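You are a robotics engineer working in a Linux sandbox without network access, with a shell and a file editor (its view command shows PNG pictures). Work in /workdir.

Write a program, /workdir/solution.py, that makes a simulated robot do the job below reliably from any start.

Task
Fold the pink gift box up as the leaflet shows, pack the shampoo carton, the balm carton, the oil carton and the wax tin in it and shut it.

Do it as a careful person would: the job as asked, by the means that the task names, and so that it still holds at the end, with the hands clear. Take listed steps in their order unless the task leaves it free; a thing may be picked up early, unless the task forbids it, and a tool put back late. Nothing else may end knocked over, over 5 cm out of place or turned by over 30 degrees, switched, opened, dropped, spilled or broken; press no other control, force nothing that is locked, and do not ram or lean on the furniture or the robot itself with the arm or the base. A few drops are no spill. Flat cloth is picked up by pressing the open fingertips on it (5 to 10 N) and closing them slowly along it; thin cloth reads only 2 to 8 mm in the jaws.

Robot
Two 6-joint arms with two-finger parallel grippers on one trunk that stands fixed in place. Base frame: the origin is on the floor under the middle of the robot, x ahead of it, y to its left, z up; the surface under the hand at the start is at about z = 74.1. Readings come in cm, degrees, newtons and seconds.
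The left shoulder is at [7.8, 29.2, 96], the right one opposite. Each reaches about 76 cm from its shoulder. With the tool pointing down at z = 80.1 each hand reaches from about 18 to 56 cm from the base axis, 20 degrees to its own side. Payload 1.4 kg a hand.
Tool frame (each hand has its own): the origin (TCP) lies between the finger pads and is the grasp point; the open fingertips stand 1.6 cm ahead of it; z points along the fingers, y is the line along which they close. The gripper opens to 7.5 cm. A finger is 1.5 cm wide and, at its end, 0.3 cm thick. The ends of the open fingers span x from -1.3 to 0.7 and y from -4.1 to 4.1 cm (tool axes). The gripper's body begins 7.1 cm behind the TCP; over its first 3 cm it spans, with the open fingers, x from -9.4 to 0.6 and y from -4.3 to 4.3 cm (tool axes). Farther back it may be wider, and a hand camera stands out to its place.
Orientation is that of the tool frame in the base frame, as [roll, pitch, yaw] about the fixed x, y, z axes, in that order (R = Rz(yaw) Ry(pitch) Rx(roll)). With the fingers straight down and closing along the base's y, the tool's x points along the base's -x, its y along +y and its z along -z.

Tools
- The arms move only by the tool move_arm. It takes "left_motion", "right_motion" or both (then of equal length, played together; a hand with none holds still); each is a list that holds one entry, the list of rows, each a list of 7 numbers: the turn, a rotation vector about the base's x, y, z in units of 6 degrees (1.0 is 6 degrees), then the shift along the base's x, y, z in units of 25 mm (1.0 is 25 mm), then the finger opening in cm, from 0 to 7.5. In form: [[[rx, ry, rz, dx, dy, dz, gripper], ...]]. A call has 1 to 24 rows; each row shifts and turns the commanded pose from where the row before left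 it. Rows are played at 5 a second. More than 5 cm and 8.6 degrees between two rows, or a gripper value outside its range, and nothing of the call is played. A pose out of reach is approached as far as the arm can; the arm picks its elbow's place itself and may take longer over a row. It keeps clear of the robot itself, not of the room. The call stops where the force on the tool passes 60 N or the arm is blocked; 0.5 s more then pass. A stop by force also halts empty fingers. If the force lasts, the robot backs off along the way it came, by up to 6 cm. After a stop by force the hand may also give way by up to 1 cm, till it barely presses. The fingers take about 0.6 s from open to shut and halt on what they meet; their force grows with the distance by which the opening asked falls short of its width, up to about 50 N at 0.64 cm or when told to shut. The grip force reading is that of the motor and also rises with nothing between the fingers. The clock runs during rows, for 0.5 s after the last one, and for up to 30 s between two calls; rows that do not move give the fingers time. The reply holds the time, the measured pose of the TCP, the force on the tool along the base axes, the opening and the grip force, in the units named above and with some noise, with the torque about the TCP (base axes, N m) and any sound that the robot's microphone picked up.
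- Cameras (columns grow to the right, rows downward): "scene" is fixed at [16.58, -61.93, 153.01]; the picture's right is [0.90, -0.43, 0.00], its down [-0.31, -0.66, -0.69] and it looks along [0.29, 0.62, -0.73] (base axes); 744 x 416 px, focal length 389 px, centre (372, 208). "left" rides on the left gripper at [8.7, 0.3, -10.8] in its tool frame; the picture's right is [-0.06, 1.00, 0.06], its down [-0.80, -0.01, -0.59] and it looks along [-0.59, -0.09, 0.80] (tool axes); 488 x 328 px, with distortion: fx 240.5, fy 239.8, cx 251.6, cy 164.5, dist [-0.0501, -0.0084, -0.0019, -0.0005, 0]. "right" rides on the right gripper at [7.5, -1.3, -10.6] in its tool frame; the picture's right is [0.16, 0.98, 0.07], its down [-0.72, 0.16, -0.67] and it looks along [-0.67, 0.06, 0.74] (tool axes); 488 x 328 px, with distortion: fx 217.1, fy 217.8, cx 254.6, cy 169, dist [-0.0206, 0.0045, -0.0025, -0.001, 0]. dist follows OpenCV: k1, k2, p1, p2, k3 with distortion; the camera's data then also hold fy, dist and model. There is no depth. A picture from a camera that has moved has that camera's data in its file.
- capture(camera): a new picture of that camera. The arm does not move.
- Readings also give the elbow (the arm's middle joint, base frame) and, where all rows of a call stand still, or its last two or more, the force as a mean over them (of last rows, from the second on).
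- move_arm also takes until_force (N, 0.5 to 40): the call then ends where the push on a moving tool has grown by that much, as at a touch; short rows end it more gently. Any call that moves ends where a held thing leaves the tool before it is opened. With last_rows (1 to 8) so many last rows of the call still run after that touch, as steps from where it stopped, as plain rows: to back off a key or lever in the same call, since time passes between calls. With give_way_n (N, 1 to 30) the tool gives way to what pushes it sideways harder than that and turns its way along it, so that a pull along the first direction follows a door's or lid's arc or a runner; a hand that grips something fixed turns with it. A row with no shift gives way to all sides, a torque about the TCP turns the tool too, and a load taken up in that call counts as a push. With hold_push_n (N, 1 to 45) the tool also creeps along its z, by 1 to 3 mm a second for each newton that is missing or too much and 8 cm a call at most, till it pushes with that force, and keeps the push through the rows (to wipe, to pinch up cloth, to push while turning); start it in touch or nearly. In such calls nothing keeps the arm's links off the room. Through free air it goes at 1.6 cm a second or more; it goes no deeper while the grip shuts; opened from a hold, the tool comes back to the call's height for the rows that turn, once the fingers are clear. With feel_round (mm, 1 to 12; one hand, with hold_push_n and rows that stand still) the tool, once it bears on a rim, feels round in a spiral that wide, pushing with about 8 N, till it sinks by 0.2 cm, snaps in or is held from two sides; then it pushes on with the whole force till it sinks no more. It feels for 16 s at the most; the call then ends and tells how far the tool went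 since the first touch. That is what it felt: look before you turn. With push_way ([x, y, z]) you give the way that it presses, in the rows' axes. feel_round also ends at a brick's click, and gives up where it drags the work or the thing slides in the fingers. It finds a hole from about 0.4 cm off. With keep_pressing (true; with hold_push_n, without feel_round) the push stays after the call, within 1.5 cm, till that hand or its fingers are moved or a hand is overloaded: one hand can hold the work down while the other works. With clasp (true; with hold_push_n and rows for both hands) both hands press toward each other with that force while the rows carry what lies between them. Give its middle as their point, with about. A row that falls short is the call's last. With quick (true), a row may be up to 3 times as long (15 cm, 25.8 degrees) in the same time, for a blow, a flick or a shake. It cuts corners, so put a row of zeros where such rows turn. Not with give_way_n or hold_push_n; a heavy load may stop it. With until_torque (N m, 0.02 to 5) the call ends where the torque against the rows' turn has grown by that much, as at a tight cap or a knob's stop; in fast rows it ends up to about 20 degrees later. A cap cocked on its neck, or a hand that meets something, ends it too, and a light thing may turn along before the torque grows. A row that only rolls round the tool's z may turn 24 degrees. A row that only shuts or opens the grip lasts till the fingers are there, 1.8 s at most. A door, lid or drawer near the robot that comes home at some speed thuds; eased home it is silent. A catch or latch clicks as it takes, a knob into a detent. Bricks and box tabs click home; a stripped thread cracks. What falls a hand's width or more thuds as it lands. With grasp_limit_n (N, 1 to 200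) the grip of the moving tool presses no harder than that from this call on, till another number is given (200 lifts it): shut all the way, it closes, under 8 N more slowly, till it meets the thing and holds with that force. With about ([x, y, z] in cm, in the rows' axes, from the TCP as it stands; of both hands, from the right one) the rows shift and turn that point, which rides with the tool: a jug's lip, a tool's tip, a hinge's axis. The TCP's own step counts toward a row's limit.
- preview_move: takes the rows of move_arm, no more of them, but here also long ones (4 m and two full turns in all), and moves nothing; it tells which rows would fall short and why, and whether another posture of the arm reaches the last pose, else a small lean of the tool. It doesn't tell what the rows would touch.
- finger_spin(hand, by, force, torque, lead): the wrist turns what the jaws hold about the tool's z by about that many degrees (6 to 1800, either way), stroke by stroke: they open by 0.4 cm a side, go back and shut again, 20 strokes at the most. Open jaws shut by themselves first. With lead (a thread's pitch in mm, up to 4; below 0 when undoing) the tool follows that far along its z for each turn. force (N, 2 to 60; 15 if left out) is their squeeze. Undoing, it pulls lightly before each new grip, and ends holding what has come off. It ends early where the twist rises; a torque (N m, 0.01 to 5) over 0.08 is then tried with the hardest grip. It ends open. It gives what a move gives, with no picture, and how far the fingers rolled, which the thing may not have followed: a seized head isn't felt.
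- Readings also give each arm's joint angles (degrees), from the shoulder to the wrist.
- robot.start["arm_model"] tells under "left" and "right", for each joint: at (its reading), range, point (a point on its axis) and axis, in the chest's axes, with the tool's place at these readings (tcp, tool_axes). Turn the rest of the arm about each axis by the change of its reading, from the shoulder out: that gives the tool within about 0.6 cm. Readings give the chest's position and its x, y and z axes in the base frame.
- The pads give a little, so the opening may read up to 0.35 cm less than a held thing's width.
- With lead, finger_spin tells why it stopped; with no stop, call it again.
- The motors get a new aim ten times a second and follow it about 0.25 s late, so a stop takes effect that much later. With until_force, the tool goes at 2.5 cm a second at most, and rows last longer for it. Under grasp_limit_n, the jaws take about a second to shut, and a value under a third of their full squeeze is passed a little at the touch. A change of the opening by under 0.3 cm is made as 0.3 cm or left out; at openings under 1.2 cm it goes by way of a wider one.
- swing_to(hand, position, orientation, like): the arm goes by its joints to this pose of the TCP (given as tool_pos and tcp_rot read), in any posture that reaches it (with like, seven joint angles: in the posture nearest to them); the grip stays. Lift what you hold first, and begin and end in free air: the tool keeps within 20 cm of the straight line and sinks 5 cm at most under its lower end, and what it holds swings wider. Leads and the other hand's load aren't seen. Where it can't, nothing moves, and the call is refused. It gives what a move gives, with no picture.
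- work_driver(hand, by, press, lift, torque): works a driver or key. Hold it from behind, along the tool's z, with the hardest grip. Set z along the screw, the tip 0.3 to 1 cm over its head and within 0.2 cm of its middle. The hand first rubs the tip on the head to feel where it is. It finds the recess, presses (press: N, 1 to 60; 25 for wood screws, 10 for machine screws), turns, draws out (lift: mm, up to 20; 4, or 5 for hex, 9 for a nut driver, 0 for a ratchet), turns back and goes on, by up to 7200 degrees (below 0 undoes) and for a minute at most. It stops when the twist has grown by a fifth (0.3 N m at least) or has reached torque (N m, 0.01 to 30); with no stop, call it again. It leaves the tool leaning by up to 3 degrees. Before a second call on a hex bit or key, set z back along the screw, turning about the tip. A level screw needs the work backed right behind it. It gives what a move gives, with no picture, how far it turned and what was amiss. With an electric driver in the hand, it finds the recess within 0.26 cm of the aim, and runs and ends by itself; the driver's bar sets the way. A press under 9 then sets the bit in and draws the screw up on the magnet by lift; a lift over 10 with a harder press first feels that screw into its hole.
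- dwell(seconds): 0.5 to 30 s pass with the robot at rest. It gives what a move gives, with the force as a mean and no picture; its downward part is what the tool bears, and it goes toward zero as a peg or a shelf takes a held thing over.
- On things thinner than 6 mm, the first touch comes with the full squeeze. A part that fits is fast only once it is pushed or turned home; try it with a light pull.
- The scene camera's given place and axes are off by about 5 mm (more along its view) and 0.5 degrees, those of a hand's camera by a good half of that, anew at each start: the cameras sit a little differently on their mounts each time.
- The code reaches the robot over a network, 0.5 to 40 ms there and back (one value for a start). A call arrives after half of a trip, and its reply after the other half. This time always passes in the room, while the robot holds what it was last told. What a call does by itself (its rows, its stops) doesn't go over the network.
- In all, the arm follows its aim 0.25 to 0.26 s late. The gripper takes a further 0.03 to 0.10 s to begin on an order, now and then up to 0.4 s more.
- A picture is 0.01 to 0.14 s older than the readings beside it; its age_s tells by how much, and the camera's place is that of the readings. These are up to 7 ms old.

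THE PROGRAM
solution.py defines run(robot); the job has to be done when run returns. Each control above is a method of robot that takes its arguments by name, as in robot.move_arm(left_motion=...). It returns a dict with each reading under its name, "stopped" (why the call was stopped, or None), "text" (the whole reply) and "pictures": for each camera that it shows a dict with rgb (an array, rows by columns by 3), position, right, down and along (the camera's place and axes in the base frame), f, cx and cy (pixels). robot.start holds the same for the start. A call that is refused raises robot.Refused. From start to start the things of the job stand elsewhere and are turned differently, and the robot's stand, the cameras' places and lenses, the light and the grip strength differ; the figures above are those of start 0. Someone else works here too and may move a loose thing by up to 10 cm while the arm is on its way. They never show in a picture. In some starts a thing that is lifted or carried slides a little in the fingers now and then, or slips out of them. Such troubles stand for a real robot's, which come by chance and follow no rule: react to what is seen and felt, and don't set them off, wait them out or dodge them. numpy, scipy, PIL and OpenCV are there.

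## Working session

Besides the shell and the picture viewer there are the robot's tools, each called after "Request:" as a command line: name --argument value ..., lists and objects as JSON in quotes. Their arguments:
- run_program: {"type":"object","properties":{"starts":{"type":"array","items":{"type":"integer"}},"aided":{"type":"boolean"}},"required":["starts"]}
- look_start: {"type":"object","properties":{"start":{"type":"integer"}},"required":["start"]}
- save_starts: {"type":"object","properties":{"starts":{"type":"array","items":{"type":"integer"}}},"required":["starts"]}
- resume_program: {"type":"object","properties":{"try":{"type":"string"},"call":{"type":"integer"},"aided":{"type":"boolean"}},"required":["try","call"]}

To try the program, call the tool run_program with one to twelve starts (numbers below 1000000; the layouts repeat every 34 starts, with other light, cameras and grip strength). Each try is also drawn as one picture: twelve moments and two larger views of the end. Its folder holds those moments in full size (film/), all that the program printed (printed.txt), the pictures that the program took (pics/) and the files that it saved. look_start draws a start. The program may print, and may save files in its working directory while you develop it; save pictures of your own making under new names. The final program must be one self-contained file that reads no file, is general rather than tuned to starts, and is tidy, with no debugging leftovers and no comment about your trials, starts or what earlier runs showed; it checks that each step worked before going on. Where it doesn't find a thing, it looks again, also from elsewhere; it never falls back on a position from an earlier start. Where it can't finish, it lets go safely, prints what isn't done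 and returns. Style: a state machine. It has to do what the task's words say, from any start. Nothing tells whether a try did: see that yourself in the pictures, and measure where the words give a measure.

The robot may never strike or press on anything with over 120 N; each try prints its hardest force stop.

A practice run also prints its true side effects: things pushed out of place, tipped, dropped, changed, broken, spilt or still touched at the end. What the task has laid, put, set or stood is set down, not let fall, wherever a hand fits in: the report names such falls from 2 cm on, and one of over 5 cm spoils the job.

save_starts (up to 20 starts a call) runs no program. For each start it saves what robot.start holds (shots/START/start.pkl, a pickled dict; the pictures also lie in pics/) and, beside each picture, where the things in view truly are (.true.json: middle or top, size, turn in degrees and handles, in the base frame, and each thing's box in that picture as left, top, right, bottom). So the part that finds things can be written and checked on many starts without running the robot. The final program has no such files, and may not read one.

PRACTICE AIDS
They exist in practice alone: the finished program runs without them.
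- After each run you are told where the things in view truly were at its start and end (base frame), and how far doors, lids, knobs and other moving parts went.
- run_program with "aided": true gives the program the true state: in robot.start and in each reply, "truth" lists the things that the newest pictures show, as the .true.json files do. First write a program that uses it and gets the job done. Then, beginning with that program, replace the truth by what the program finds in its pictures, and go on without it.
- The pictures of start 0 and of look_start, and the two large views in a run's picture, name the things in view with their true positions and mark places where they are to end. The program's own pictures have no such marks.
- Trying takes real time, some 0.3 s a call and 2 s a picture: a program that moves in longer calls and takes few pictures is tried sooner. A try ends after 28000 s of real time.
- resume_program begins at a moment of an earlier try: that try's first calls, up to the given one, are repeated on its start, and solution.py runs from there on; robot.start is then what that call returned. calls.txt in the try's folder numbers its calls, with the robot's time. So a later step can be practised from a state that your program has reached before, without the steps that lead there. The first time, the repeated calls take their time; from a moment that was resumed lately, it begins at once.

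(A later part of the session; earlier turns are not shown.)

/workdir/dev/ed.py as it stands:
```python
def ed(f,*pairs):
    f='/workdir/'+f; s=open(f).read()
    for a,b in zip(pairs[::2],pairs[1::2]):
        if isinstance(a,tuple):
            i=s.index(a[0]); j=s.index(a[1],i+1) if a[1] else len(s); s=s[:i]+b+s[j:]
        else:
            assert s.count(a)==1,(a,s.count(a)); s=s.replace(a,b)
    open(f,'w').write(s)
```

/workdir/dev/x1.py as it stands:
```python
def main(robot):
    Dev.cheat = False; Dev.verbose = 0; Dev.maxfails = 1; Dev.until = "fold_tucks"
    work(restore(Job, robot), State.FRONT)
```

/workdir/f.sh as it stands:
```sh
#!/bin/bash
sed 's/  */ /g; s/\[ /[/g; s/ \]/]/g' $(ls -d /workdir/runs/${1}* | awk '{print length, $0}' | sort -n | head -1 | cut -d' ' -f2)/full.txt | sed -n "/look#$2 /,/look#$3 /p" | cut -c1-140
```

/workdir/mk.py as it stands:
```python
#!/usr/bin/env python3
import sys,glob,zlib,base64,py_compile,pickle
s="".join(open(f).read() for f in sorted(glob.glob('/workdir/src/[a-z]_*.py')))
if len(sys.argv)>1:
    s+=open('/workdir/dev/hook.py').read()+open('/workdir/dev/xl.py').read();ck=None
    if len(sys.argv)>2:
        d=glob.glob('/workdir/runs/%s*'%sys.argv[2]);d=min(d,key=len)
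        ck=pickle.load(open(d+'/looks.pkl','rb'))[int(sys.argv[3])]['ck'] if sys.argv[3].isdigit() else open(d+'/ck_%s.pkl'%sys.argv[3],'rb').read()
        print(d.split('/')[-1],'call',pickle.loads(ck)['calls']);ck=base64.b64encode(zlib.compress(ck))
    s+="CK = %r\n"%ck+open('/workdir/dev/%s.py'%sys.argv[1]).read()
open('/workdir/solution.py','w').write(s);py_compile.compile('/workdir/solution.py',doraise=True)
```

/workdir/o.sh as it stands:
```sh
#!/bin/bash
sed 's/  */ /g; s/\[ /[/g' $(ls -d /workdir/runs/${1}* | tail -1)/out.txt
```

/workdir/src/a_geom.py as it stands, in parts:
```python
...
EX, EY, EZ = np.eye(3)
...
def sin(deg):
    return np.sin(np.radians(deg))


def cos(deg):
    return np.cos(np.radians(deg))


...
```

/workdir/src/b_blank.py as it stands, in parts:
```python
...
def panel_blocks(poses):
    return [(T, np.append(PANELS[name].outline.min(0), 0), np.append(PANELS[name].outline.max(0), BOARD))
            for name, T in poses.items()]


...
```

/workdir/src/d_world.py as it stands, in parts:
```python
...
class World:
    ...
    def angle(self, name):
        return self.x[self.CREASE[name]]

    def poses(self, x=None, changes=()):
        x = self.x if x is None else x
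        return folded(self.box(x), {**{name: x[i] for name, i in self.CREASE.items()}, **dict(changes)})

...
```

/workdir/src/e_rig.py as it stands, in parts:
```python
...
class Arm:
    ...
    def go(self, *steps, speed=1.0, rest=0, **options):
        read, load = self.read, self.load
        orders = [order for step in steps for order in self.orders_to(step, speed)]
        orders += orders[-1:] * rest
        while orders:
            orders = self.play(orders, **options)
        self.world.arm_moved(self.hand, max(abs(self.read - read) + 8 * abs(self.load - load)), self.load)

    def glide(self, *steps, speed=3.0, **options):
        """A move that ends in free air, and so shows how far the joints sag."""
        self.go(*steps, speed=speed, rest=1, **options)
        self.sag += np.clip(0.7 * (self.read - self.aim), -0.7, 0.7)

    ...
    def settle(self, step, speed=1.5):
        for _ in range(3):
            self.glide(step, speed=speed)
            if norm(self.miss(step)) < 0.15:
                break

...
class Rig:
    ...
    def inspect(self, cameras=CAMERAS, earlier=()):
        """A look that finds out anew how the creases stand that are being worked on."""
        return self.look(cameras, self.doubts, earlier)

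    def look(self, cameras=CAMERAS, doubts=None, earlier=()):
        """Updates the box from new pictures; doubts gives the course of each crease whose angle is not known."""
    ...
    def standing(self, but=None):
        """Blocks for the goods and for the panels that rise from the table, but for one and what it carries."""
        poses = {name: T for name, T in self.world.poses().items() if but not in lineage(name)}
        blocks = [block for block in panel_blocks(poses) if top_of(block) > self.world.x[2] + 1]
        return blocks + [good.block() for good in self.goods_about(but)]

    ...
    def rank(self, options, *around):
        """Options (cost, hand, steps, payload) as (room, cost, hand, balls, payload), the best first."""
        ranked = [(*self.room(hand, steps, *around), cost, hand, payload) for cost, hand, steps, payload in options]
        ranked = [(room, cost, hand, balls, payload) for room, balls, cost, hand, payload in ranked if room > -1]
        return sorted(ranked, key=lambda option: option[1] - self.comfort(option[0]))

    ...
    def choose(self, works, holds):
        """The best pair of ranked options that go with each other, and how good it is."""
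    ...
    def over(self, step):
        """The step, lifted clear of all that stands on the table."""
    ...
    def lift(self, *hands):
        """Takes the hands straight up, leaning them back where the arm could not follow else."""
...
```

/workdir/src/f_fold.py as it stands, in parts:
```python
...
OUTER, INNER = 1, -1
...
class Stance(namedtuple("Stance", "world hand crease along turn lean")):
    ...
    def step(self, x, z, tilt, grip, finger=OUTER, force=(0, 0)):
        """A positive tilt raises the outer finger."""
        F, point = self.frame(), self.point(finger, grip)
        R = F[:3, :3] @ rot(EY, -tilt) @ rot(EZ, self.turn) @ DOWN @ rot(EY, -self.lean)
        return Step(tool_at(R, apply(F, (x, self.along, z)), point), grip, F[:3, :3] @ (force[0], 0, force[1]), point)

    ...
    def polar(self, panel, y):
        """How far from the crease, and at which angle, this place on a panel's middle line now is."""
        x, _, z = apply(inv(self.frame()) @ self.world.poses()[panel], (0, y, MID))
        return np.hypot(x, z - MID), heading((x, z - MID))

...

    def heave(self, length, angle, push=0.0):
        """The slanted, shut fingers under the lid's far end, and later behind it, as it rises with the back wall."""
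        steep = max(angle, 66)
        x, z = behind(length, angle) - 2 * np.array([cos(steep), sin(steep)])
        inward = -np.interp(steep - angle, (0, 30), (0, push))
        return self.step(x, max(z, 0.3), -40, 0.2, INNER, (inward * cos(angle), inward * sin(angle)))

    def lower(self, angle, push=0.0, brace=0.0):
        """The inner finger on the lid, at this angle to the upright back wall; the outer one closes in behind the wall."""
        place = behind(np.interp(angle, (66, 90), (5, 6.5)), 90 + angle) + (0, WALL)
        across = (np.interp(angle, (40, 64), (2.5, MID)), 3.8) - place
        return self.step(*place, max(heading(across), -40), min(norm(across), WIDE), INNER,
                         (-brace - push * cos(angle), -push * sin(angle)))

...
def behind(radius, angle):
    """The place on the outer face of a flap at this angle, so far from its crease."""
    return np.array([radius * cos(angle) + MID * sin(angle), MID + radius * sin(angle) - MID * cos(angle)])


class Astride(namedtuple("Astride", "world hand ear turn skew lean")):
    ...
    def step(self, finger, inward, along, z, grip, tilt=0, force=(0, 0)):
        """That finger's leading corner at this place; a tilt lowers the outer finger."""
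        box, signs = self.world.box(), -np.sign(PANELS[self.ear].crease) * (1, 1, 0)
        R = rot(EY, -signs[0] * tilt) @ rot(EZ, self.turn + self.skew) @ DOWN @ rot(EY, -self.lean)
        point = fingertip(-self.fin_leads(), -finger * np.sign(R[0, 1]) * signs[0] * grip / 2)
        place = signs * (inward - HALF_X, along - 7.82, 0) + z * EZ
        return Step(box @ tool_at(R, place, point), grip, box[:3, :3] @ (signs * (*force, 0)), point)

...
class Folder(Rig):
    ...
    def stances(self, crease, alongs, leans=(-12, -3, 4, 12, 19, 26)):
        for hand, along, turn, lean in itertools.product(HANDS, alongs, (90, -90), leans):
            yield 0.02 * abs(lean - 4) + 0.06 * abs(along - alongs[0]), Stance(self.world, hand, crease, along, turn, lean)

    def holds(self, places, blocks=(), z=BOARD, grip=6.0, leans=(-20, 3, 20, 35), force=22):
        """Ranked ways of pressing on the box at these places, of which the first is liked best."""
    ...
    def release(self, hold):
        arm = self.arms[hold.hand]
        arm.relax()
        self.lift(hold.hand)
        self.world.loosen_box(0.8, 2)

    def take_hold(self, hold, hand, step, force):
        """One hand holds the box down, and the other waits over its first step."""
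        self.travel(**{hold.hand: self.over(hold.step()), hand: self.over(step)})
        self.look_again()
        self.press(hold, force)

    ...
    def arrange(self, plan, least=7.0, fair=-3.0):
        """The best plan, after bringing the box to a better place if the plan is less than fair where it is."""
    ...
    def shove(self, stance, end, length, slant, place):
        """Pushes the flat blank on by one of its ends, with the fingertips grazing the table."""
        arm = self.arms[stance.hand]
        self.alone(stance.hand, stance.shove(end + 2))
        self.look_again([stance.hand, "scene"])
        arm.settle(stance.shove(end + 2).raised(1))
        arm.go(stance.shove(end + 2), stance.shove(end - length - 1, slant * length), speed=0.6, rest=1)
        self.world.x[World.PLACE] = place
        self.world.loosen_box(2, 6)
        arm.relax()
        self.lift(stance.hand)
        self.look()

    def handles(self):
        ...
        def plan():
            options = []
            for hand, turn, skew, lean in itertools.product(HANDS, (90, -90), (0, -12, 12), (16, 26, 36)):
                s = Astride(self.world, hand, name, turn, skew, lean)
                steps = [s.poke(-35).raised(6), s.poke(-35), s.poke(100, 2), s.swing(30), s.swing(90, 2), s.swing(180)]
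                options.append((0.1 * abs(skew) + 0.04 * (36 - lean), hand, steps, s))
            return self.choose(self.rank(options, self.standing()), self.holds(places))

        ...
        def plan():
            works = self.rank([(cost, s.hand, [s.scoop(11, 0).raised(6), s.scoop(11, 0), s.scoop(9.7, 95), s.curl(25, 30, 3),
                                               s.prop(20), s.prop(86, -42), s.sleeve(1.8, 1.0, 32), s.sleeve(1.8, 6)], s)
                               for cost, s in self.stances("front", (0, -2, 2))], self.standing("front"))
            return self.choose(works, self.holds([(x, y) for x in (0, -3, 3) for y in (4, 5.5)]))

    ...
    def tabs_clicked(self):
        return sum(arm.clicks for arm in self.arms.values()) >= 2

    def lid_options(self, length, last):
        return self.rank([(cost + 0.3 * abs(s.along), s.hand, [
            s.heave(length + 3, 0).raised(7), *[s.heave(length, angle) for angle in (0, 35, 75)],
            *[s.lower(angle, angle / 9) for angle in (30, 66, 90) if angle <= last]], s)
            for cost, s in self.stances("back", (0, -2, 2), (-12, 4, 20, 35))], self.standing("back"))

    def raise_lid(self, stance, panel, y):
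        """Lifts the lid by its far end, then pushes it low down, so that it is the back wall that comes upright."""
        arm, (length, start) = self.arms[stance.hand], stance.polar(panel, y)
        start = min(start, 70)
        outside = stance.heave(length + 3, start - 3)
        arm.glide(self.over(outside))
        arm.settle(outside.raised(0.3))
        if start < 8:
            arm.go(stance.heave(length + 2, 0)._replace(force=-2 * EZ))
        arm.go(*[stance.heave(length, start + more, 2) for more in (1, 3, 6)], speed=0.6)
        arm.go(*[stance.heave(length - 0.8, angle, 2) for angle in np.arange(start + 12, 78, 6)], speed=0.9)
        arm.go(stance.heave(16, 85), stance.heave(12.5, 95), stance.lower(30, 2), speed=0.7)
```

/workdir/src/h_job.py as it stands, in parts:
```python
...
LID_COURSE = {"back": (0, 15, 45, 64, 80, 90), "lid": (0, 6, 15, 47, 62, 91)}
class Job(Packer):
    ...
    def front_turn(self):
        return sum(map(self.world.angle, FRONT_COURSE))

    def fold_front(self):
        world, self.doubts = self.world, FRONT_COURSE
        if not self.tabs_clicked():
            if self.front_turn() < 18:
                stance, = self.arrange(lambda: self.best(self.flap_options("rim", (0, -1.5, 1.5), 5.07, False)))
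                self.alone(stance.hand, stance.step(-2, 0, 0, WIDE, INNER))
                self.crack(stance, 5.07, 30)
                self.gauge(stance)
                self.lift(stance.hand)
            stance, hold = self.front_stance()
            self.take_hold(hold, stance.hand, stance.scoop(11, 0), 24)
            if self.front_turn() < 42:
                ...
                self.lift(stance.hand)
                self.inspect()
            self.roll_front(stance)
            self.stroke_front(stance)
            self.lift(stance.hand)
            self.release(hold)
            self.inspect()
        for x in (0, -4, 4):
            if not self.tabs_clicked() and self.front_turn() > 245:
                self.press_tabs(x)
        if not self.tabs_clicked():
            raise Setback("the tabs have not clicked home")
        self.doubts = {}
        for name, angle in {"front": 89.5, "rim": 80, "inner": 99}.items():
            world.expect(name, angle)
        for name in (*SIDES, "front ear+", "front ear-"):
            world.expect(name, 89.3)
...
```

```bash
cd /workdir && cat src/g_pack.py src/e_goods.py; ./f.sh 062 7 8 | cut -c1-170
```

```text
# ---------------------------------------------------------------- packing

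BITE = 1.25   # how far below a good's top the fingertips reach


class Grasp(namedtuple("Grasp", "hand turn lean")):
    """A hand that closes across a good's width."""

    def step(self, good, opening, rise=0.0):
        R, point = rot(EZ, heading(good.T[:, 0]) + self.turn) @ DOWN @ rot(EY, -self.lean), np.array([-0.25, 0, 1.6])
        return Step(tool_at(R, good.place() + (good.size[2] - BITE + rise) * EZ, point),
                    min(good.size[1] + opening, WIDE), point=point)


class Packer(Folder):
    """The ways of finding, fetching and stowing the goods."""

    def find_goods(self, views, names):
        """Takes for each good the find on which the views agree best."""
        world, eyes, poses = self.world, [self.world.eye(view) for view in views], self.world.poses()
        for name in names:
            masks = [cv2.dilate(view.tinted(KINDS[name][0]), np.ones((5, 5))) for view in views]
            best = (1.0, None)
            for good, score in itertools.chain(*[spot_good(*seen, name, poses, world.x[2]) for seen in zip(views, eyes)]):
                for view, eye, mask in zip(views, eyes, masks):
                    px = view.project(eye, good.dots(0.8))[None]
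                    score += 0.5 * np.mean(view.shows(px) * (2.0 * sample(mask, px) - 1))
                if self.inland(good.place()) > 0 and score > best[0]:
                    best = (score, good)
            world.goods.pop(name, None)
            if best[1]:
                world.goods[name] = best[1]

    def seek_goods(self, names, views=()):
        """Looks for these goods from where the hands are, then from elsewhere."""
        self.find_goods([*views, *self.look()], names)
        for (x, y, turn), hand in itertools.product(((32, 36, 0), (24, 44, 45), (22, 22, -20), (36, 12, -30)), HANDS):
            missing = [name for name in names if name not in self.world.goods]
            if missing:
                self.alone(hand, Step(pose(rot(EZ, turn * SIDE[hand]) @ DOWN, (x, y * SIDE[hand], self.world.x[2] + 21)), 3))
                self.find_goods(self.look(), missing)

    def sight(self, view, guess, resize=0.005):
        """The good as the view shows it near the guess, or None."""
        eye, poses = self.world.eye(view), self.world.poses()
        hull = cv2.convexHull(np.float32(view.project(eye, guess.corners())))
        near = [blob for blob in blobs(view, guess.name) if cv2.intersectConvexConvex(hull, blob)[0] > 0.25 * cv2.contourArea(blob)]
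        if near:
            good, overlap = fit_good(view, eye, cv2.convexHull(np.vstack(near))[:, 0], guess, poses, resize)
            if overlap > 0.55:
                return good
        return None

    def slot(self, good):
        """Where the good is let down in the box, and how it is then slid to make room for the next one."""
        (length, width, _), packed = good.size, [other.corners() for other in self.world.packed.values()]
        if not packed:
            x, y, turn, slide = width / 2 - 7.2, 0.2, 90, (0, 0)
        elif len(packed) == 1:
            left = packed[0][:, 0].max()
            x, y, turn = (left + 8.9) / 2, 6.8 - width / 2, 0
            slide = (left + length / 2 + 0.1 - x, 0.5)
        elif len(packed) == 2:
            back = packed[1][:, 1].min()
            x, y, turn = 7.0 - width / 2, (back - 7.35) / 2, 90
            slide = (0, back - length / 2 - 0.1 - y)
        else:
            x, y = (packed[0][:, 0].max() + packed[2][:, 0].min()) / 2, (packed[1][:, 1].min() - 6.5) / 2
            turn, slide = 0, (0, 0)
        box = self.world.box()
        return good._replace(T=box @ pose(rot(EZ, turn), (x, y, BOARD))), box[:3, :2] @ slide

    def grasps(self, good, opening):
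        """Ranked ways of holding the good where it is."""
        options = []
        for hand, turn, lean in itertools.product(HANDS, range(0, 360, 30 if good.name == TIN else 180), (0, 10, 20, 30, -10, -20)):
            grasp = Grasp(hand, turn, lean)
            options.append((0.0015 * lean ** 2, hand, [grasp.step(good, opening, rise) for rise in (0, 7.5)], grasp))
        return self.rank(options, self.standing(good.name), True)

    def draw_near(self, good):
        """Presses lightly on a good that no hand can take, and slides it to where one can."""
        hand = "left" if good.place()[1] > 0 else "right"
        arm, blocks, options = self.arms[hand], self.standing(good.name) + panel_blocks(self.world.poses()), []
        inward = heading(np.array([6, 30 * SIDE[hand]]) - good.place()[:2])

        def on_top(good, lean, shift=(0, 0, 0)):
            R, point = rot(EZ, inward + 180) @ DOWN @ rot(EY, -lean), fingertip(lean, 0)
            return Step(tool_at(R, good.place() + good.size[2] * EZ + shift, point), 1.0, point=point)

        for turn, length in itertools.product(range(0, 360, 20), range(4, 25, 4)):
            shift = length * rot(EZ, inward + turn)[:, 0]
            swept = good.dots() + np.linspace(0, shift, 8)[:, None]
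            gaps = np.min([block_distance(swept - 2 * EZ, *block).min(1) for block in blocks], 0)
            if gaps.min() > min(gaps[0] - 0.2, 1.5) and self.inland(swept[-1]).min() > 2.5:
                cost = 0.08 * length - self.best(self.grasps(good.moved(pose(p=shift)), 2.4))[0]
                options += [(cost + 0.02 * lean, hand, [on_top(good, lean).raised(6), on_top(good, lean), on_top(good, lean, shift)],
                             (lean, shift)) for lean in (5, 20, 35, 48) if cost < 8]
        choice = self.best(self.rank(options, self.standing(good.name), False, 30))[1]
        if choice is None:
            raise Setback(f"the {good.name} is out of reach")
        lean, shift = choice
        self.alone(hand, on_top(good, lean))
        good = self.confirm(hand, good)
        pull = 2 * unit(shift) - 5 * EZ
        arm.settle(on_top(good, lean, -0.4 * unit(shift)).raised(1))
        arm.go(on_top(good, lean, -0.4 * unit(shift))._replace(force=-5 * EZ), speed=0.4)
        arm.go(on_top(good, lean)._replace(force=pull), on_top(good, lean, shift)._replace(force=pull), speed=0.7)
        arm.relax()
        self.lift(hand)

    def confirm(self, hand, good):
        """The good as the hand over it sees it."""
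        seen = self.sight(self.picture(hand), good, 0.04)
        if seen is None or norm(seen.place() - good.place()) > 3:
            raise Setback(f"the {good.name} is not where it was")
        return seen

    def pick(self, good, grasp):
        arm = self.arms[grasp.hand]
        opening = 2.4 if self.room(grasp.hand, [grasp.step(good, 2.4)], self.standing(good.name), True)[0] > 1 else 1.2
        self.alone(grasp.hand, grasp.step(good, opening))
        good = self.confirm(grasp.hand, good)
        arm.settle(grasp.step(good, opening, 3))
        good = self.world.goods[good.name] = self.confirm(grasp.hand, good)
        arm.settle(grasp.step(good, opening, BITE + 0.6))
        arm.go(grasp.step(good, opening), speed=0.4, rest=1)
        if arm.miss(grasp.step(good, opening))[2] > 0.6:
            raise Setback(f"the fingers do not pass the {good.name}")
        arm.go(grasp.step(good, -1.2), rest=6, grasp_limit_n=9)
        if abs(arm.width - good.size[1]) > 0.7:
            raise Setback(f"the {good.name} is not in the jaws")
        middle = apply(arm.place(), (0, 0, 1.2)) - good.place()
        good = good._replace(T=pose(p=arm.place()[:3, 1] * (middle @ arm.place()[:3, 1])) @ good.T)
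        arm.carried = good.moved(inv(arm.place()))
        del self.world.goods[good.name]
        self.lift(grasp.hand)

    def check_load(self, arm):
        """Looks at the box, and at how the good now sits in the jaws."""
        view = self.look([arm.hand])[0]
        seen = self.sight(view, arm.carried.moved(arm.place()))
        if arm.width < arm.carried.size[1] - 0.9:
            raise Setback(f"the {arm.carried.name} has slipped out")
        if seen:
            arm.carried = seen.moved(inv(arm.place()))

    def stow(self, grasp):
        """Sets the carried good down in its slot."""
        arm, world = self.arms[grasp.hand], self.world

        def above(rise):
            step = grasp.step(self.slot(arm.carried)[0], 0)
            held, slot = arm.carried.moved(step.T), self.slot(arm.carried)[0]
            return Step(pose(p=slot.place() - held.place() + rise * EZ) @ step.T, arm.grip, point=step.point)

        self.alone(arm.hand, above(0))
        for _ in range(3):
            for rise in (5.8, 3.0):
                self.check_load(arm)
                arm.settle(above(rise))
            arm.go(above(1.2), speed=0.4, rest=1)
            if arm.miss(above(1.2))[2] < 0.5:
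                break
            arm.go(above(5.8))
            world.loosen_box(0.5, 2)
            self.review(arm.hand)
        else:
            raise Setback(f"the {arm.carried.name} does not go into its place")
        slid = above(0.15)._replace(T=pose(p=self.slot(arm.carried)[1]) @ above(0.15).T)
        arm.go(above(0.5), slid.raised(0.3), slid.raised(-0.15)._replace(force=-2 * EZ), speed=0.3, rest=1)
        world.packed[arm.carried.name] = arm.carried.moved(inv(world.box()) @ slid.raised(-0.15).T)
        self.open_jaws(arm)
        world.loosen_box(0.5, 2)
        self.lift(arm.hand)
        self.review(arm.hand)

    def open_jaws(self, arm):
        arm.carried = None
        arm.relax()
        arm.go(arm.here()._replace(grip=min(arm.width + 1.0, WIDE)), speed=0.4, rest=2, grasp_limit_n=200)
        arm.go(arm.here().raised(2), speed=0.5)

    def review(self, hand):
        """Measures where the packed goods lie."""
        world, view = self.world, self.look([hand, "scene"])[0]
        for name, good in world.packed.items():
            seen = self.sight(view, good.moved(world.box()))
            if seen:
                world.packed[name] = seen.moved(inv(world.box()))

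    def set_down(self, arm):
        """Lowers the carried good on a free spot of the table."""
        good, blocks, options = arm.carried, self.standing() + panel_blocks(self.world.poses()), []
        for x, y, turn in itertools.product(range(28, 53, 4), range(8, 45, 4), range(0, 360, 45)):
            lying = good._replace(T=pose(rot(EZ, turn), (x, y * SIDE[arm.hand], self.world.x[2])))
            gap = min(self.inland(lying.dots()).min(), *(block_distance(lying.dots(), *block).min() for block in blocks))
            step = Step(lying.T @ inv(good.T), arm.grip)
            options.append((0.02 * y - min(gap, 5), arm.hand, [step, step.raised(7.5)], step))
        step = self.best(self.rank(options))[1]
        self.lift(arm.hand)
        self.alone(arm.hand, step)
        arm.go(step.raised(1), step._replace(force=-2 * EZ), speed=0.6, rest=1)
        self.open_jaws(arm)


# ---------------------------------------------------------------- the goods

TIN = "wax tin"
KINDS = {   # tint and usual size
    "balm carton": (Tint(130, 38, 0.17, 1.1), (10.7, 3.65, 2.2)),
    "shampoo carton": (Tint(208, 24, 0.33, 1.1), (10.1, 4.4, 2.2)),
    "oil carton": (Tint(42, 16, 0.35, 1.1), (8.0, 2.6, 2.2)),
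    TIN: (Tint(2, 16, 0.52, 1.1), (5.3, 5.3, 2.2)),
}
COMPASS = rot(EZ, np.arange(0, 360, 10))[:, :2, 0]


class Good(namedtuple("Good", "name T size")):
    """A carton or the tin; T is the pose of the middle of its foot."""

    def block(self):
        return self.T, self.size * (-0.5, -0.5, 0), self.size * (0.5, 0.5, 1)

    def corners(self):
        foot = COMPASS[::2] if self.name == TIN else np.array([(1, 1), (-1, 1), (-1, -1), (1, -1)])
        return apply(self.T, np.vstack([np.insert(foot / 2, 2, z, 1) for z in (0, 1)]) * self.size)

    def dots(self, share=1.0):
        """Points spread over this share of the top."""
        share *= 0.8 if self.name == TIN else 1
        return apply(self.T, np.mgrid[-1:1:8j, -1:1:4j, 1:2].reshape(3, -1).T * self.size * (share / 2, share / 2, 1))

    def place(self):
        return self.T[:3, 3]

    def moved(self, T):
        return self._replace(T=T @ self.T)


def blobs(view, name):
    """Outlines of the patches that have this good's tint."""
    mask = cv2.morphologyEx(view.tinted(KINDS[name][0]), cv2.MORPH_OPEN, np.ones((3, 3))) * view.free
    mask = cv2.morphologyEx(mask, cv2.MORPH_CLOSE, np.ones((7, 7)))
    hulls = [cv2.convexHull(contour) for contour in cv2.findContours(mask, cv2.RETR_EXTERNAL, cv2.CHAIN_APPROX_SIMPLE)[0]]
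    return [np.float32(hull[:, 0]) for hull in hulls if cv2.contourArea(hull) > 60]


def fit_good(view, eye, blob, guess, poses, resize):
    """The good near the guess whose outline matches the blob, and how much the two overlap (1 at best)."""
    extent = (blob @ COMPASS.T).max(0) + 0.8

    def varied(v):
        stretch = v[[3, 3, 5]] if guess.name == TIN else v[3:]
        return Good(guess.name, guess.T @ pose(rot(EZ, 10 * v[2]), (*v[:2], 0)), guess.size * (1 + resize * stretch))

    def misses(v, clear):
        reach = view.project(eye, varied(v).corners()) @ COMPASS.T
        miss = extent - reach.max(0)
        short = np.sqrt(np.log1p(miss ** 2 / 4)) * clear[reach.argmax(0)]
        return np.r_[np.where(miss > 0, 2 * np.arcsinh(miss / 4), -short), 0.1 * v[:3], v[3:]]

    def visible(points):
        return view.shows(view.project(eye, points)) & (first_hit(poses, eye[:3, 3], points) > 0.97)

    v, clear = np.zeros(6), np.full(len(guess.corners()), 0.5)
    for _ in range(3):
        v = least_squares(misses, v, args=(clear,), max_nfev=15).x
        clear = visible(varied(v).corners())
    good = varied(v)
    hull = cv2.convexHull(np.float32(view.project(eye, good.corners())))
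    common = cv2.intersectConvexConvex(hull, blob)[0]
    due = cv2.contourArea(hull) * max(visible(good.dots(0.85)).mean(), 0.5)
    return good, min(common / max(due + cv2.contourArea(blob) - common, 1), 1) - 0.03 * norm(v[3:])


def spot_good(view, eye, name, poses, z):
    """All that looks like this good, lying at this height, with how well it does."""
    size = np.array(KINDS[name][1])
    for blob in blobs(view, name):
        middle, sides, turn = cv2.minAreaRect(np.float32(view.on_plane(eye, blob, z + 1.5)[:, :2]))
        if 12 < middle[0] < 82 and abs(middle[1]) < 68 and 0.3 < np.prod(sides) / np.prod(size[:2]) < 3.5:
            T = pose(rot(EZ, turn + 90 * (sides[1] > sides[0])), (*middle, z))
            yield fit_good(view, eye, blob, Good(name, T, size), poses, 0.05)
 look#7 c507 lrs 0.82 [-0.9 -1.5 0.1 -2.] rim:55/59 front:51/51 inner:48/46 fe+:95/86
 roll_front right front 2 90 4
 r [2. -12.8 5.4] m [0. 0.2 -0.2] F [0 0 0] g7.5/0 
 r [2.2 -12.8 2.6] m [0.2 0.1 -0.2] F [0 1 0] g7.5/0 
 r [1.9 -12.8 2.3] m [-0.1 0.1 -0.5] F [-1 1 0] g7.5/0 
 r [1.9 -12.8 2.4] m [-0.1 0.1 -0.4] F [-3 0 1] g7.5/0 
 r [2.1 -9. 3.8] m [0.1 -0.4 -0.3] F [0 2 2] g7.5/0 rim=55 front=80 inner=44 fe+=102
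 r [2. -8.5 4.] m [-0. 0. -0.] F [0 1 0] g5.0/0 fe-=92 rim=51 front=86 fe+=94
 r [2. -8.9 4.1] m [-0. -0.3 0.] F [2 1 0] g4.5/1 front=82
 r [2.3 -8.8 3.2] m [0.3 0.2 1.] F [1 0 -3] g3.2/0 fe-=89 rim=74 front=87 inner=64 s-=88 fe+=89 s+=88
 r [2.3 -8.7 2.3] m [0.3 0.3 0.1] F [1 1 -2] g3.2/0 inner=73
 r [2.2 -8.7 1.4] m [0.2 0.3 -0.8] F [0 -2 -3] g3.2/0 rim=76 inner=79
 stroke_front right front 2 90 4
 r [2.1 -8.1 1.2] m [0.1 0.2 -0.6] F [0 -1 3] g1.7/17 front=89 inner=92
 r [2. -8.4 1.2] m [0. -0.1 -0.6] F [1 0 3] g1.0/30 fe-=91 rim=69 inner=109 fe+=91
 r [2.2 -8.2 1.2] m [0.2 0.1 -0.6] F [-2 0 -7] g1.0/17 
 r [2.3 -8.4 1.1] m [0.3 -0.1 -0.7] F [-1 -1 -13] g0.9/14 
 r [2.2 -8.3 1.1] m [0.2 -0. -0.7] F [-1 0 -19] g0.9/13 rim=71
 r [2.3 -8.3 1.] m [0.3 -0. -0.8] F [0 0 -23] g0.9/14 rim=73 inner=107
 r [2. -8. 1.] m [-0.3 -0.2 0.1] F [5 1 0] g0.9/14 
 r [2.4 -9.2 2.5] m [0.4 -0.3 0.7] F [1 1 0] g6.8/0 rim=77 inner=102
 r [2.2 -6.2 9.] m [-0.1 -0.4 0.5] F [0 0 1] g6.8/0 
 l [-3.2 5.7 0.5] m [-0.1 -0.1 -0.] F [0 -1 2] g6.0/0 
 l [-2.9 5.5 7.7] m [0.3 -0.1 0.2] F [-1 0 0] g6.0/0 
 look#8 c531 lrs 0.86 [-0.9 -1.6 0.1 -2.] rim:63/78 front:89/90 inner:80/101 fe+:95/90
```

```bash
cd /workdir && python3 - <<'E'
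exec(open('dev/ed.py').read())
ed('src/h_job.py', '''        if not self.tabs_clicked():
            if self.front_turn() < 18:''','''        if not self.tabs_clicked() and world.angle("front") < 80:
            if self.front_turn() < 18:''', 'self.front_turn() > 245', 'world.angle("front") >= 80')
E
./mk.py x1 062 8
```

```text
062_start14 call 531
```

Request:
resume_program --try "062_start14" --call 531 --aided true

```text
start 14: the program ran to its end; ended at 878 s after 97 calls; force stops 0; side effects: none; picture: runs/063_start14/film.png
truly, at the start (base frame, cm): pink gift box middle [39.6, -3.4, 74.2], turned -9.0 degrees; shampoo carton middle [37.3, -35.5, 75.2], turned -90.0 degrees; pink gift box inside top [39.6, -3.3, 74.4], turned -9.0 degrees; balm carton middle [54.0, 34.3, 75.1], turned 18.0 degrees; oil carton middle [52.1, -31.5, 75.1], turned -6.0 degrees; wax tin middle [44.3, 46.0, 75.2], turned -179.0 degrees; pink gift box left lid wing middle [32.6, 18.8, 74.2], turned to 0.0 degrees (shut 90.0, open 0.0); pink gift box lid middle [42.9, 16.8, 74.2], turned to 0.0 degrees (shut 90.0, open 0.0); pink gift box left back ear middle [29.9, 8.8, 74.2], turned to 0.0 degrees (shut 90.0, open 0.0); pink gift box lid flap middle [44.4, 26.3, 74.2], turned to 0.0 degrees (shut 90.0, open 0.0); pink gift box back wall middle [41.3, 7.0, 74.2], turned to -0.0 degrees (shut 90.0, open 0.0); pink gift box left front ear middle [26.5, -12.2, 74.2], turned to -0.0 degrees (shut 90.0, open 0.0); pink gift box wall top middle [37.5, -16.5, 74.2], turned to -0.0 degrees (shut 90.0, open 0.0); pink gift box right lid wing middle [53.3, 15.5, 74.2], turned to 0.0 degrees (shut 90.0, open 0.0); pink gift box front wall middle [37.9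, -13.8, 74.2], turned to -0.0 degrees (shut 90.0, open 0.0); pink gift box inner wall middle [37.0, -19.1, 74.2], turned to 0.0 degrees (shut 90.0, open 0.0)
truly, at the end (base frame, cm): pink gift box middle [39.6, -6.1, 74.2], turned 1.0 degrees; shampoo carton middle [37.3, -35.5, 75.2], turned -90.0 degrees; pink gift box inside top [39.6, -6.0, 74.4], turned 1.0 degrees; balm carton middle [54.0, 34.3, 75.1], turned 18.0 degrees; oil carton middle [52.1, -31.5, 75.1], turned -6.0 degrees; pink gift box wall top middle [39.8, -14.0, 79.0], turned to 87.4 degrees (shut 90.0, open 0.0); pink gift box inner wall middle [39.7, -13.6, 76.7], turned to 91.8 degrees (shut 90.0, open 0.0); pink gift box front wall middle [39.8, -14.3, 76.6], turned to 89.4 degrees (shut 90.0, open 0.0); pink gift box left side middle [30.4, -6.3, 76.6], turned to 89.1 degrees (shut 90.0, open 0.0); pink gift box right side middle [48.8, -5.9, 76.6], turned to 89.1 degrees (shut 90.0, open 0.0); pink gift box left back ear middle [32.9, 1.5, 76.6], turned to 90.8 degrees (shut 90.0, open 0.0); pink gift box right back ear middle [45.9, 1.7, 76.6], turned to 92.5 degrees (shut 90.0, open 0.0); pink gift box lid flap middle [39.2, 12.4, 90.7], turned to 18.5 degrees (shut 90.0, open 0.0); pink gift box back wall middle [39.3, 4.4, 74.4], turned to 3.6 degrees (shut 90.0, open 0.0); pink gift box lid middle [39.2, 9.5, 81.7], turned to 64.9 degrees (shut 90.0, open 0.0); pink gift box right lid wing middle [49.7, 9.9, 82.0], turned to 0.2 degrees (shut 90.0, open 0.0)
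truly, parts that move: pink gift box left lid wing turns from 90 (shut) to 0 (open) degrees: 0 at the start, 0 to 0.2 on the way, 0.2 at the end; pink gift box lid turns from 90 (shut) to 0 (open) degrees: 0 at the start, -1.2 to 122 on the way, 64.9 at the end; pink gift box left back ear turns from 90 (shut) to 0 (open) degrees: 0 at the start, 0 to 91.4 on the way, 90.8 at the end; pink gift box lid flap turns from 90 (shut) to 0 (open) degrees: 0 at the start, 0 to 44.1 on the way, 18.5 at the end; pink gift box back wall turns from 90 (shut) to 0 (open) degrees: -0 at the start, -1.8 to 18.1 on the way, 3.6 at the end; pink gift box left front ear turns from 90 (shut) to 0 (open) degrees: -0 at the start, -0 to 95.7 on the way, 89.6 at the end; pink gift box wall top turns from 90 (shut) to 0 (open) degrees: -0 at the start, -0 to 116.2 on the way, 87.4 at the end; pink gift box right lid wing turns from 90 (shut) to 0 (open) degrees: 0 at the start, 0 to 0.2 on the way, 0.2 at the end
```

```bash
cd /workdir && ./o.sh | cut -c1-170
```

```text
== fold_front
 press_tabs 0
 look#0 c535 r 0.94 [-0.9 -1.6 0.1 -1.9] rim:63/78 inner:80/101 fe+:95/90
 press right [0.0, -7.7, 5.0] 270 0 0.3 14
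 >> heard: click, click
 look#1 c544 lrs 0.90 [-0.9 -1.6 0.1 -1.8] rim:64/81 front:89/90 inner:29/98 fe+:95/90
CK fold_front c544 t=749 be-=91 fe-=90 rim=81 front=90 inner=98 s-=89 be+=93 fe+=90 s+=89 box=39.8,-5.2,1,t0
 cpu 4
== raise_back
 crack left flap 0 -90 4 3.8
 look#3 c560 ls 0.82 [-0.9 -1.6 0.1 -1.9] flap:15/17
 press right [0.0, -5.0, 0.3] 90 35 6.0 14
 raise_lid left back 0 -90 4 flap 32
 look#5 c582 lrs 0.55 [-0.8 -1.5 0.1 -1.5] lid:24/121 back:53/9 rim:80/87 inner:99/92
 look#6 c587 lrs 0.77 [-0.9 -1.6 0.1 -1.8] lid:52/61 back:12/4 rim:80/87 inner:99/92
SETBACK the back wall did not come up raise_back ['raise_back']
 cpu 5
== recover
 look#7 c601 lrs 0.85 [-1. -1.7 0.1 -2.4] lid:58/61 back:6/4 rim:80/87 inner:99/92
 cpu 2
== raise_back
 look#8 c606 lrs 0.73 [-1. -1.6 0.1 -2.4] rim:80/87 inner:99/92
 press right [0.0, -5.0, 0.3] 90 35 6.0 14
 raise_lid left back 0 -90 4 flap 32
 look#9 c620 lrs 0.54 [-0.9 -1.8 0.1 -2. ] lid:17/122 back:58/8 rim:80/87 inner:99/92
 look#10 c625 lrs 0.77 [-0.9 -1.6 0.1 -1.9] lid:59/66 back:12/4 rim:80/87 inner:99/92
SETBACK the back wall did not come up raise_back ['raise_back']
 cpu 4
END call 628 t=878 lid=65 be-=91 flap=18 back=4 fe-=90 rim=87 front=89 inner=92 s-=89 be+=92 fe+=90 s+=89 box=39.6,-6.1,1,t0
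```

```bash
cd /workdir && ./f.sh 063 3 6 | cut -c1-170; ls runs/042*/; grep -n "back=" runs/042*/out.txt | head -40 | cut -c1-170
```

```text
 look#3 c560 ls 0.82 [-0.9 -1.6 0.1 -1.9] flap:15/17
 l [0.1 29.7 7.6] m [0.1 -0. 0.1] F [0 0 1] g7.5/0 
 r [0.1 -5.3 7.2] m [0.1 -0.3 -0.3] F [1 1 -1] g6.0/0 
 l [0. 34. 7.5] m [0. -0.1 -0.] F [4 2 1] g0.2/0 
 look#4 c566 lrs 0.80 [-0.9 -1.6 0.1 -1.9] 
 press right [0.0, -5.0, 0.3] 90 35 6.0 14
 r [0.5 -4.5 1.6] m [0.5 0.5 0.3] F [-1 0 -1] g6.0/0 
 r [0.5 -4.6 1.6] m [0.5 0.4 0.3] F [0 0 -1] g6.0/0 
 r [0.5 -4.6 1.4] m [0.5 0.4 0.1] F [-2 -1 -2] g6.0/0 
 r [0.4 -4.4 1.1] m [0.4 0.6 0.8] F [-1 -2 -7] g6.0/0 back=-2 rim=87 inner=92
 raise_lid left back 0 -90 4 flap 32
 l [0. 34. 7.7] m [0. -0. 0.1] F [2 1 0] g0.2/0 box=39.8,-5.7,1,t3
 l [-0.2 34. 0.6] m [-0.2 -0. -0.] F [0 -1 0] g0.2/0 
 l [-0.1 34. 0.6] m [-0.1 -0. 0.] F [0 0 0] g0.2/0 
 l [0. 34. 0.6] m [0. -0. 0.] F [2 1 0] g0.2/0 
 l [0.1 33.9 0.3] m [0.1 0.8 0.] F [-1 -5 -3] g0.2/0 
 l [-0.1 30.9 1.8] m [-0.1 0.1 0.] F [1 0 1] g0.2/0 flap=21 back=0
 l [0.5 14.2 20.5] m [0.5 0.4 0.2] F [4 -1 1] g0.2/0 lid=60 back=18
 l [0.4 5. 10.] m [0.4 -0.8 0.8] F [0 0 -2] g7.3/1 lid=121 flap=19 back=9 box=39.8,-5.8,1,t0
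 look#5 c582 lrs 0.55 [-0.8 -1.5 0.1 -1.5] lid:24/121 back:53/9 rim:80/87 inner:99/92
 l [0.2 33.4 9.] m [0.2 0. 0.3] F [1 0 -1] g0.2/0 lid=61 back=4
 look#6 c587 lrs 0.77 [-0.9 -1.6 0.1 -1.8] lid:52/61 back:12/4 rim:80/87 inner:99/92
calls.txt
ck_back.pkl
ck_w1.pkl
film
film.png
looks.pkl
out.txt
pics
printed.txt
solution.py
13:CHECKPOINT back call 564 t=749 lid=13 be-=92 flap=19 back=14 fe-=90 rim=79 front=90 inner=100 s-=89 be+=92 s+=89 fe+=90 box=35.6,-3.6,-14,t0
37:  l [ 8.7 24.  10.3] m [-0.1  0.1 -0.2] F [0 0 1] g7.5/0 back=3
39:CHECKPOINT w1 call 618 t=816 lid=4 be-=92 flap=18 back=3 fe-=90 rim=79 w+=95 front=90 inner=100 s-=89 be+=92 s+=89 fe+=90 box=35.5,-3.7,-14,t0
40:END call 618 t=816 lid=4 be-=92 flap=18 back=3 fe-=90 rim=79 w+=95 front=90 inner=100 s-=89 be+=92 s+=89 fe+=90 box=35.5,-3.7,-14,t0
```

```bash
cd /workdir; head -14 runs/042*/out.txt | cut -c1-200; grep -n "def raise_back" -A32 runs/042_start14/solution.py | cut -c1-170; for r in 038 039 040 041 047; do echo == $r; grep -n "back=\|lid=" runs/$r*/out.txt | head -24 | cut -c1-150; done
```

```text
 look#0 c528 lrs sup 0.69 [-0.1 -2.   0.2 -0.7] s+:85/89
flap ('left', 'flap', 0, -90, 4)
 look#1 c533 lrs sup 0.80 [-0.4 -1.8  0.2 -1.4] 
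 look#2 c535 l sup 0.96 [-0.5 -1.8  0.2 -1.6] 
  l [-0.  26.2  0.7] m [-0.   0.   0.4] F [  2  -5 -31] g5.7/7 flap=44
  l [-0.1 26.   0.6] m [-0.1 -0.2  0.3] F [ -1  -3 -29] g6.2/0 flap=17
 look#3 c545 ls sup 0.85 [-0.7 -1.5  0.2 -2.3] flap:17/17
  l [-0.1 28.2 10.8] m [-0.1  0.7 -0.1] F [-1 -3  1] g3.0/1 lid=14 flap=26
  l [-0.5  8.7 22.1] m [-0.5  0.4  0.2] F [ 3 -3  1] g3.0/0 lid=41 flap=24
  l [-0.2 25.5 19.7] m [-0.2  0.3  0.1] F [2 1 2] g3.0/0 flap=19
  r [-0.2 -2.8  7.8] m [0.1 0.1 0.3] F [1 1 1] g5.9/0 box=35.6,-3.6,-14,t0
 look#5 c563 lrs sup 0.81 [-0.7 -1.3  0.2 -2. ] lid:0/13 back:26/14
CHECKPOINT back call 564 t=749 lid=13 be-=92 flap=19 back=14 fe-=90 rim=79 front=90 inner=100 s-=89 be+=92 s+=89 fe+=90 box=35.6,-3.6,-14,t0
wing+ ('left', 'wing+', 2, -90, 4) ('right', 0, -3, 90, 20, 6.0)
1090:    def raise_back(self):
1091-        length = 23.6
1092-
1093-        def plan():
1094-            works = self.rank([(cost, s.hand, [s.scoop(length + 1.5, 0).raised(6), *[s.scoop(length, a) for a in (0, 30, 60, 90)],
1095-                                               s.scoop(length + 4, 50)], s)
1096-                               for cost, s in self.stances("back", (0, -3, 3, -5.5, 5.5), (-12, 4, 20, 35))], self.standing("back"))
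1097-            return self.choose(works, self.tray_holds(panel_blocks(self.world.poses(changes={"back": 90}))[4:7]))
1098-
1099-        stance, hold = self.arrange(plan)
1100-        arm = self.arms[stance.hand]
1101-        self.take_hold(hold, stance.hand, stance.scoop(length + 1.5, 0))
1102-        arm.settle(stance.scoop(length + 1.8, 0).raised(0.3))
1103-        arm.go(*[stance.scoop(length, angle, 1) for angle in (5, 8, 12, 18, 25, 32)], speed=0.7)
1104-        arm.go(*[stance.scoop(length, angle) for angle in range(40, 91, 10)], speed=1.5)
1105-        arm.go(*[stance.scoop(length, angle) for angle in range(80, 49, -10)], stance.scoop(length + 4, 50), speed=1.5)
1106-        self.lift(hold.hand)
1107-
1108-    def take_hold(self, hold, hand, step, force=20):
1109-        """One hand holds the box down, and the other waits over its first step."""
1110-        self.travel(**{hold.hand: self.over(hold.step()), hand: self.over(step)})
1111-        self.look()
1112-        self.press(hold, force)
1113-        self.world.loosen_box(0.3, 1)
1114-
1115-    def bear_down(self, stance, x):
1116-        """Brings the springy lid down near the table with the inner finger."""
1117-        world, step = self.world, stance.step(x, 2.5, -4.4, WIDE, INNER)
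1118-        place = apply(inv(world.box()) @ step.T, step.point)
1119-        arc = [apply(world.poses(changes={"back": angle})["back"], place) for angle in np.linspace(world.angle("back"), 0, 4)]
1120-        self.arms[stance.hand].glide(*[step._replace(T=tool_at(step.T[:3, :3], p, step.point)) for p in arc], speed=1.5)
1121-        world.expect("back", min(world.angle("back"), 2.2 / (place[1] - HALF_Y) / RAD), 3)
1122-
== 038
== 039
== 040
== 041
== 047
2:  l [ 0.  23.9  6.2] m [0. 0. 0.] F [ 1 -1  1] g0.4/0 lid=15 back=16 box=35.5,-4.2,-15,t0
3:  l [-0.1  8.6 13.5] m [-0.1  0.2  0.4] F [-4 -2 -1] g0.4/0 lid=31 back=59 box=35.3,-4.2,-14,t7
5:  l [0.  6.4 9.8] m [0.  0.2 0.3] F [ 1 -2 -2] g7.2/0 lid=29 back=83 box=34.7,-4.2,-10,t0
6:  l [0.2 5.2 9.4] m [0.2 0.1 0.6] F [ 2 -1 -3] g7.5/0 back=90
7:  l [0.2 4.8 9. ] m [0.2 0.3 0.8] F [ 1 -2 -1] g6.8/0 lid=34
8:  l [0.2 4.3 8.4] m [0.2 0.3 0.8] F [ 2 -1 -2] g6.2/0 lid=43
9:  l [0.3 3.8 7.8] m [0.3 0.2 0.8] F [ 1 -2 -3] g5.6/0 lid=52
14:CHECKPOINT ajar call 767 t=992 w-=97 lid=52 be-=92 flap=61 back=91 fe-=90 rim=79 w+=95 front=90 inner=100 s-=89 be+=92 s+=89 fe+=90 box=34.7,-4.2,-
21:  r [ 2.2 -6.8  5.6] m [ 0.2  0.1 -0.1] F [-1  3  1] g0.5/0 lid=50 flap=88
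26:  l [0.3 2.9 7.7] m [0.3 0.7 1.9] F [  4  -6 -11] g6.4/0 lid=56 flap=104
28:  r [ 2.3 -8.9  5.3] m [ 0.3 -0.7 -0.6] F [-2  1  0] g0.5/0 lid=64 flap=82
30:  l [0.5 2.5 7.2] m [0.5 0.8 2.1] F [  1  -4 -14] g6.7/0 lid=66 flap=78
32:  l [0.5 3.8 8. ] m [ 0.5 -0.1  0.5] F [-1  0  0] g6.1/0 lid=52 flap=61 back=86
34:  l [ 0.6  6.  11. ] m [ 0.1 -0.2  0.5] F [0 0 1] g6.1/0 lid=41 back=61 box=33.6,-8.7,-12,t0
38:END call 809 t=1043 w-=97 lid=41 be-=92 flap=61 back=61 fe-=90 rim=79 w+=95 front=90 inner=100 s-=89 be+=93 s+=89 fe+=90 box=33.6,-8.7,-12,t0
```

View /workdir/runs/063_start14/film.png

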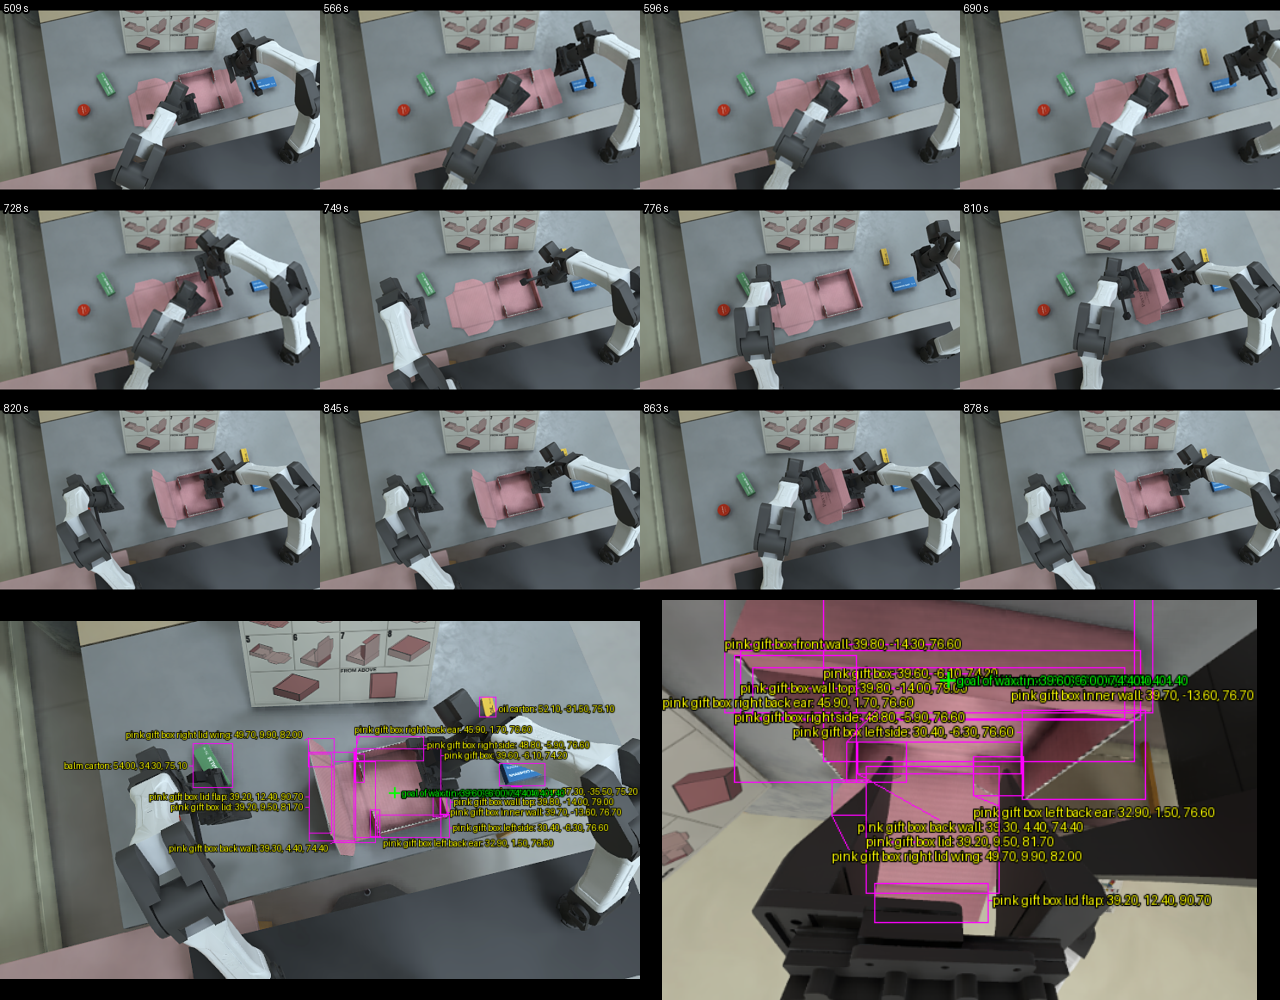

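```bash
cd /workdir && python3 - <<'E'
exec(open('dev/ed.py').read())
ed('src/f_fold.py',
('    def heave(', '    def lower('), '''    def heave(self, length, angle, push=0.0):
        """The slanted, shut fingers under the lid's far end, and later behind it, as it rises with the back wall."""
        steep = max(angle, 66)
        x, z = behind(length, angle) - 2 * np.array([cos(steep), sin(steep)])
        return self.step(x, max(z, 0.3), -40, 0.2, INNER, (-push * sin(angle), push * cos(angle)))

''',
('    def lid_options(', None), '''    def lid_options(self, length, last):
        return self.rank([(cost + 0.3 * abs(s.along), s.hand, [
            s.heave(length + 3, 0).raised(7), *[s.heave(length, angle) for angle in (0, 35, 70, 98)], s.heave(5.8, 90),
            *[s.lower(angle, angle / 9) for angle in (30, 66, 90) if angle <= last]], s)
            for cost, s in self.stances("back", (0, -2, 2), (-12, 4, 20, 35))], self.standing("back"))

    def raise_lid(self, stance, panel, y):
        """Lifts the lid by its far end on a full arc, so that it is the back wall that gives, and gets behind it low down."""
        arm, (length, start) = self.arms[stance.hand], stance.polar(panel, y)
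        start = min(start, 70)
        outside = stance.heave(length + 3, start - 3)
        arm.glide(self.over(outside))
        arm.settle(outside.raised(0.3))
        if start < 8:
            arm.go(stance.heave(length + 2, 0)._replace(force=-2 * EZ))
        arm.go(*[stance.heave(length - inside, start + more) for more, inside in ((0, 0.2), (4, 0.5), (10, 0.6))], speed=0.6)
        arm.go(*[stance.heave(length - np.interp(angle - start, (16, 40), (0.5, -0.1)), angle, 0.5)
                 for angle in np.linspace(start + 16, 98, 12)], speed=0.9)
        arm.go(stance.heave(length, 82), stance.heave(11.5, 72), speed=0.7)
''')
ed('src/h_job.py',
('        def plan():\n            raised = ', '        self.lift(stance.hand)\n        self.release(hold)\n        if not stood'), '''        def plan():
            raised = panel_blocks(world.poses(changes={"back": 90, "lid": 18}))
            return self.choose(self.lid_options(23.6, 0), self.holds([(0, -3), (-3, -3), (3, -3)], raised[5:7], grip=3.0))

        stance, hold = self.arrange(plan, 7, -7.5)
        arm, self.doubts = self.arms[stance.hand], LID_COURSE
        self.take_hold(hold, stance.hand, stance.heave(26.6, 0), 14)
        self.raise_lid(stance, "flap", 32)
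        arm.go(*[stance.heave(5.8, angle, 3.5) for angle in (72, 82, 90)], speed=0.5, rest=1)
        self.look(doubts={"back": (0, 60, 92), "lid": (0, 10, 16)})
        stood = world.angle("back") > 70
        arm.go(stance.heave(5.8, 70), stance.heave(11.5, 68), stance.heave(18, 58), stance.heave(23, 35), stance.heave(28, 22))
        self.inspect()
''')
E
sed -i 's/Dev.verbose = 0/Dev.verbose = 1/; s/State.FRONT/State.BACK/; s/Dev.maxfails = 1/Dev.maxfails = 0/' dev/x1.py; ./mk.py x1 063 fold_front
```

```text
063_start14 call 544
```

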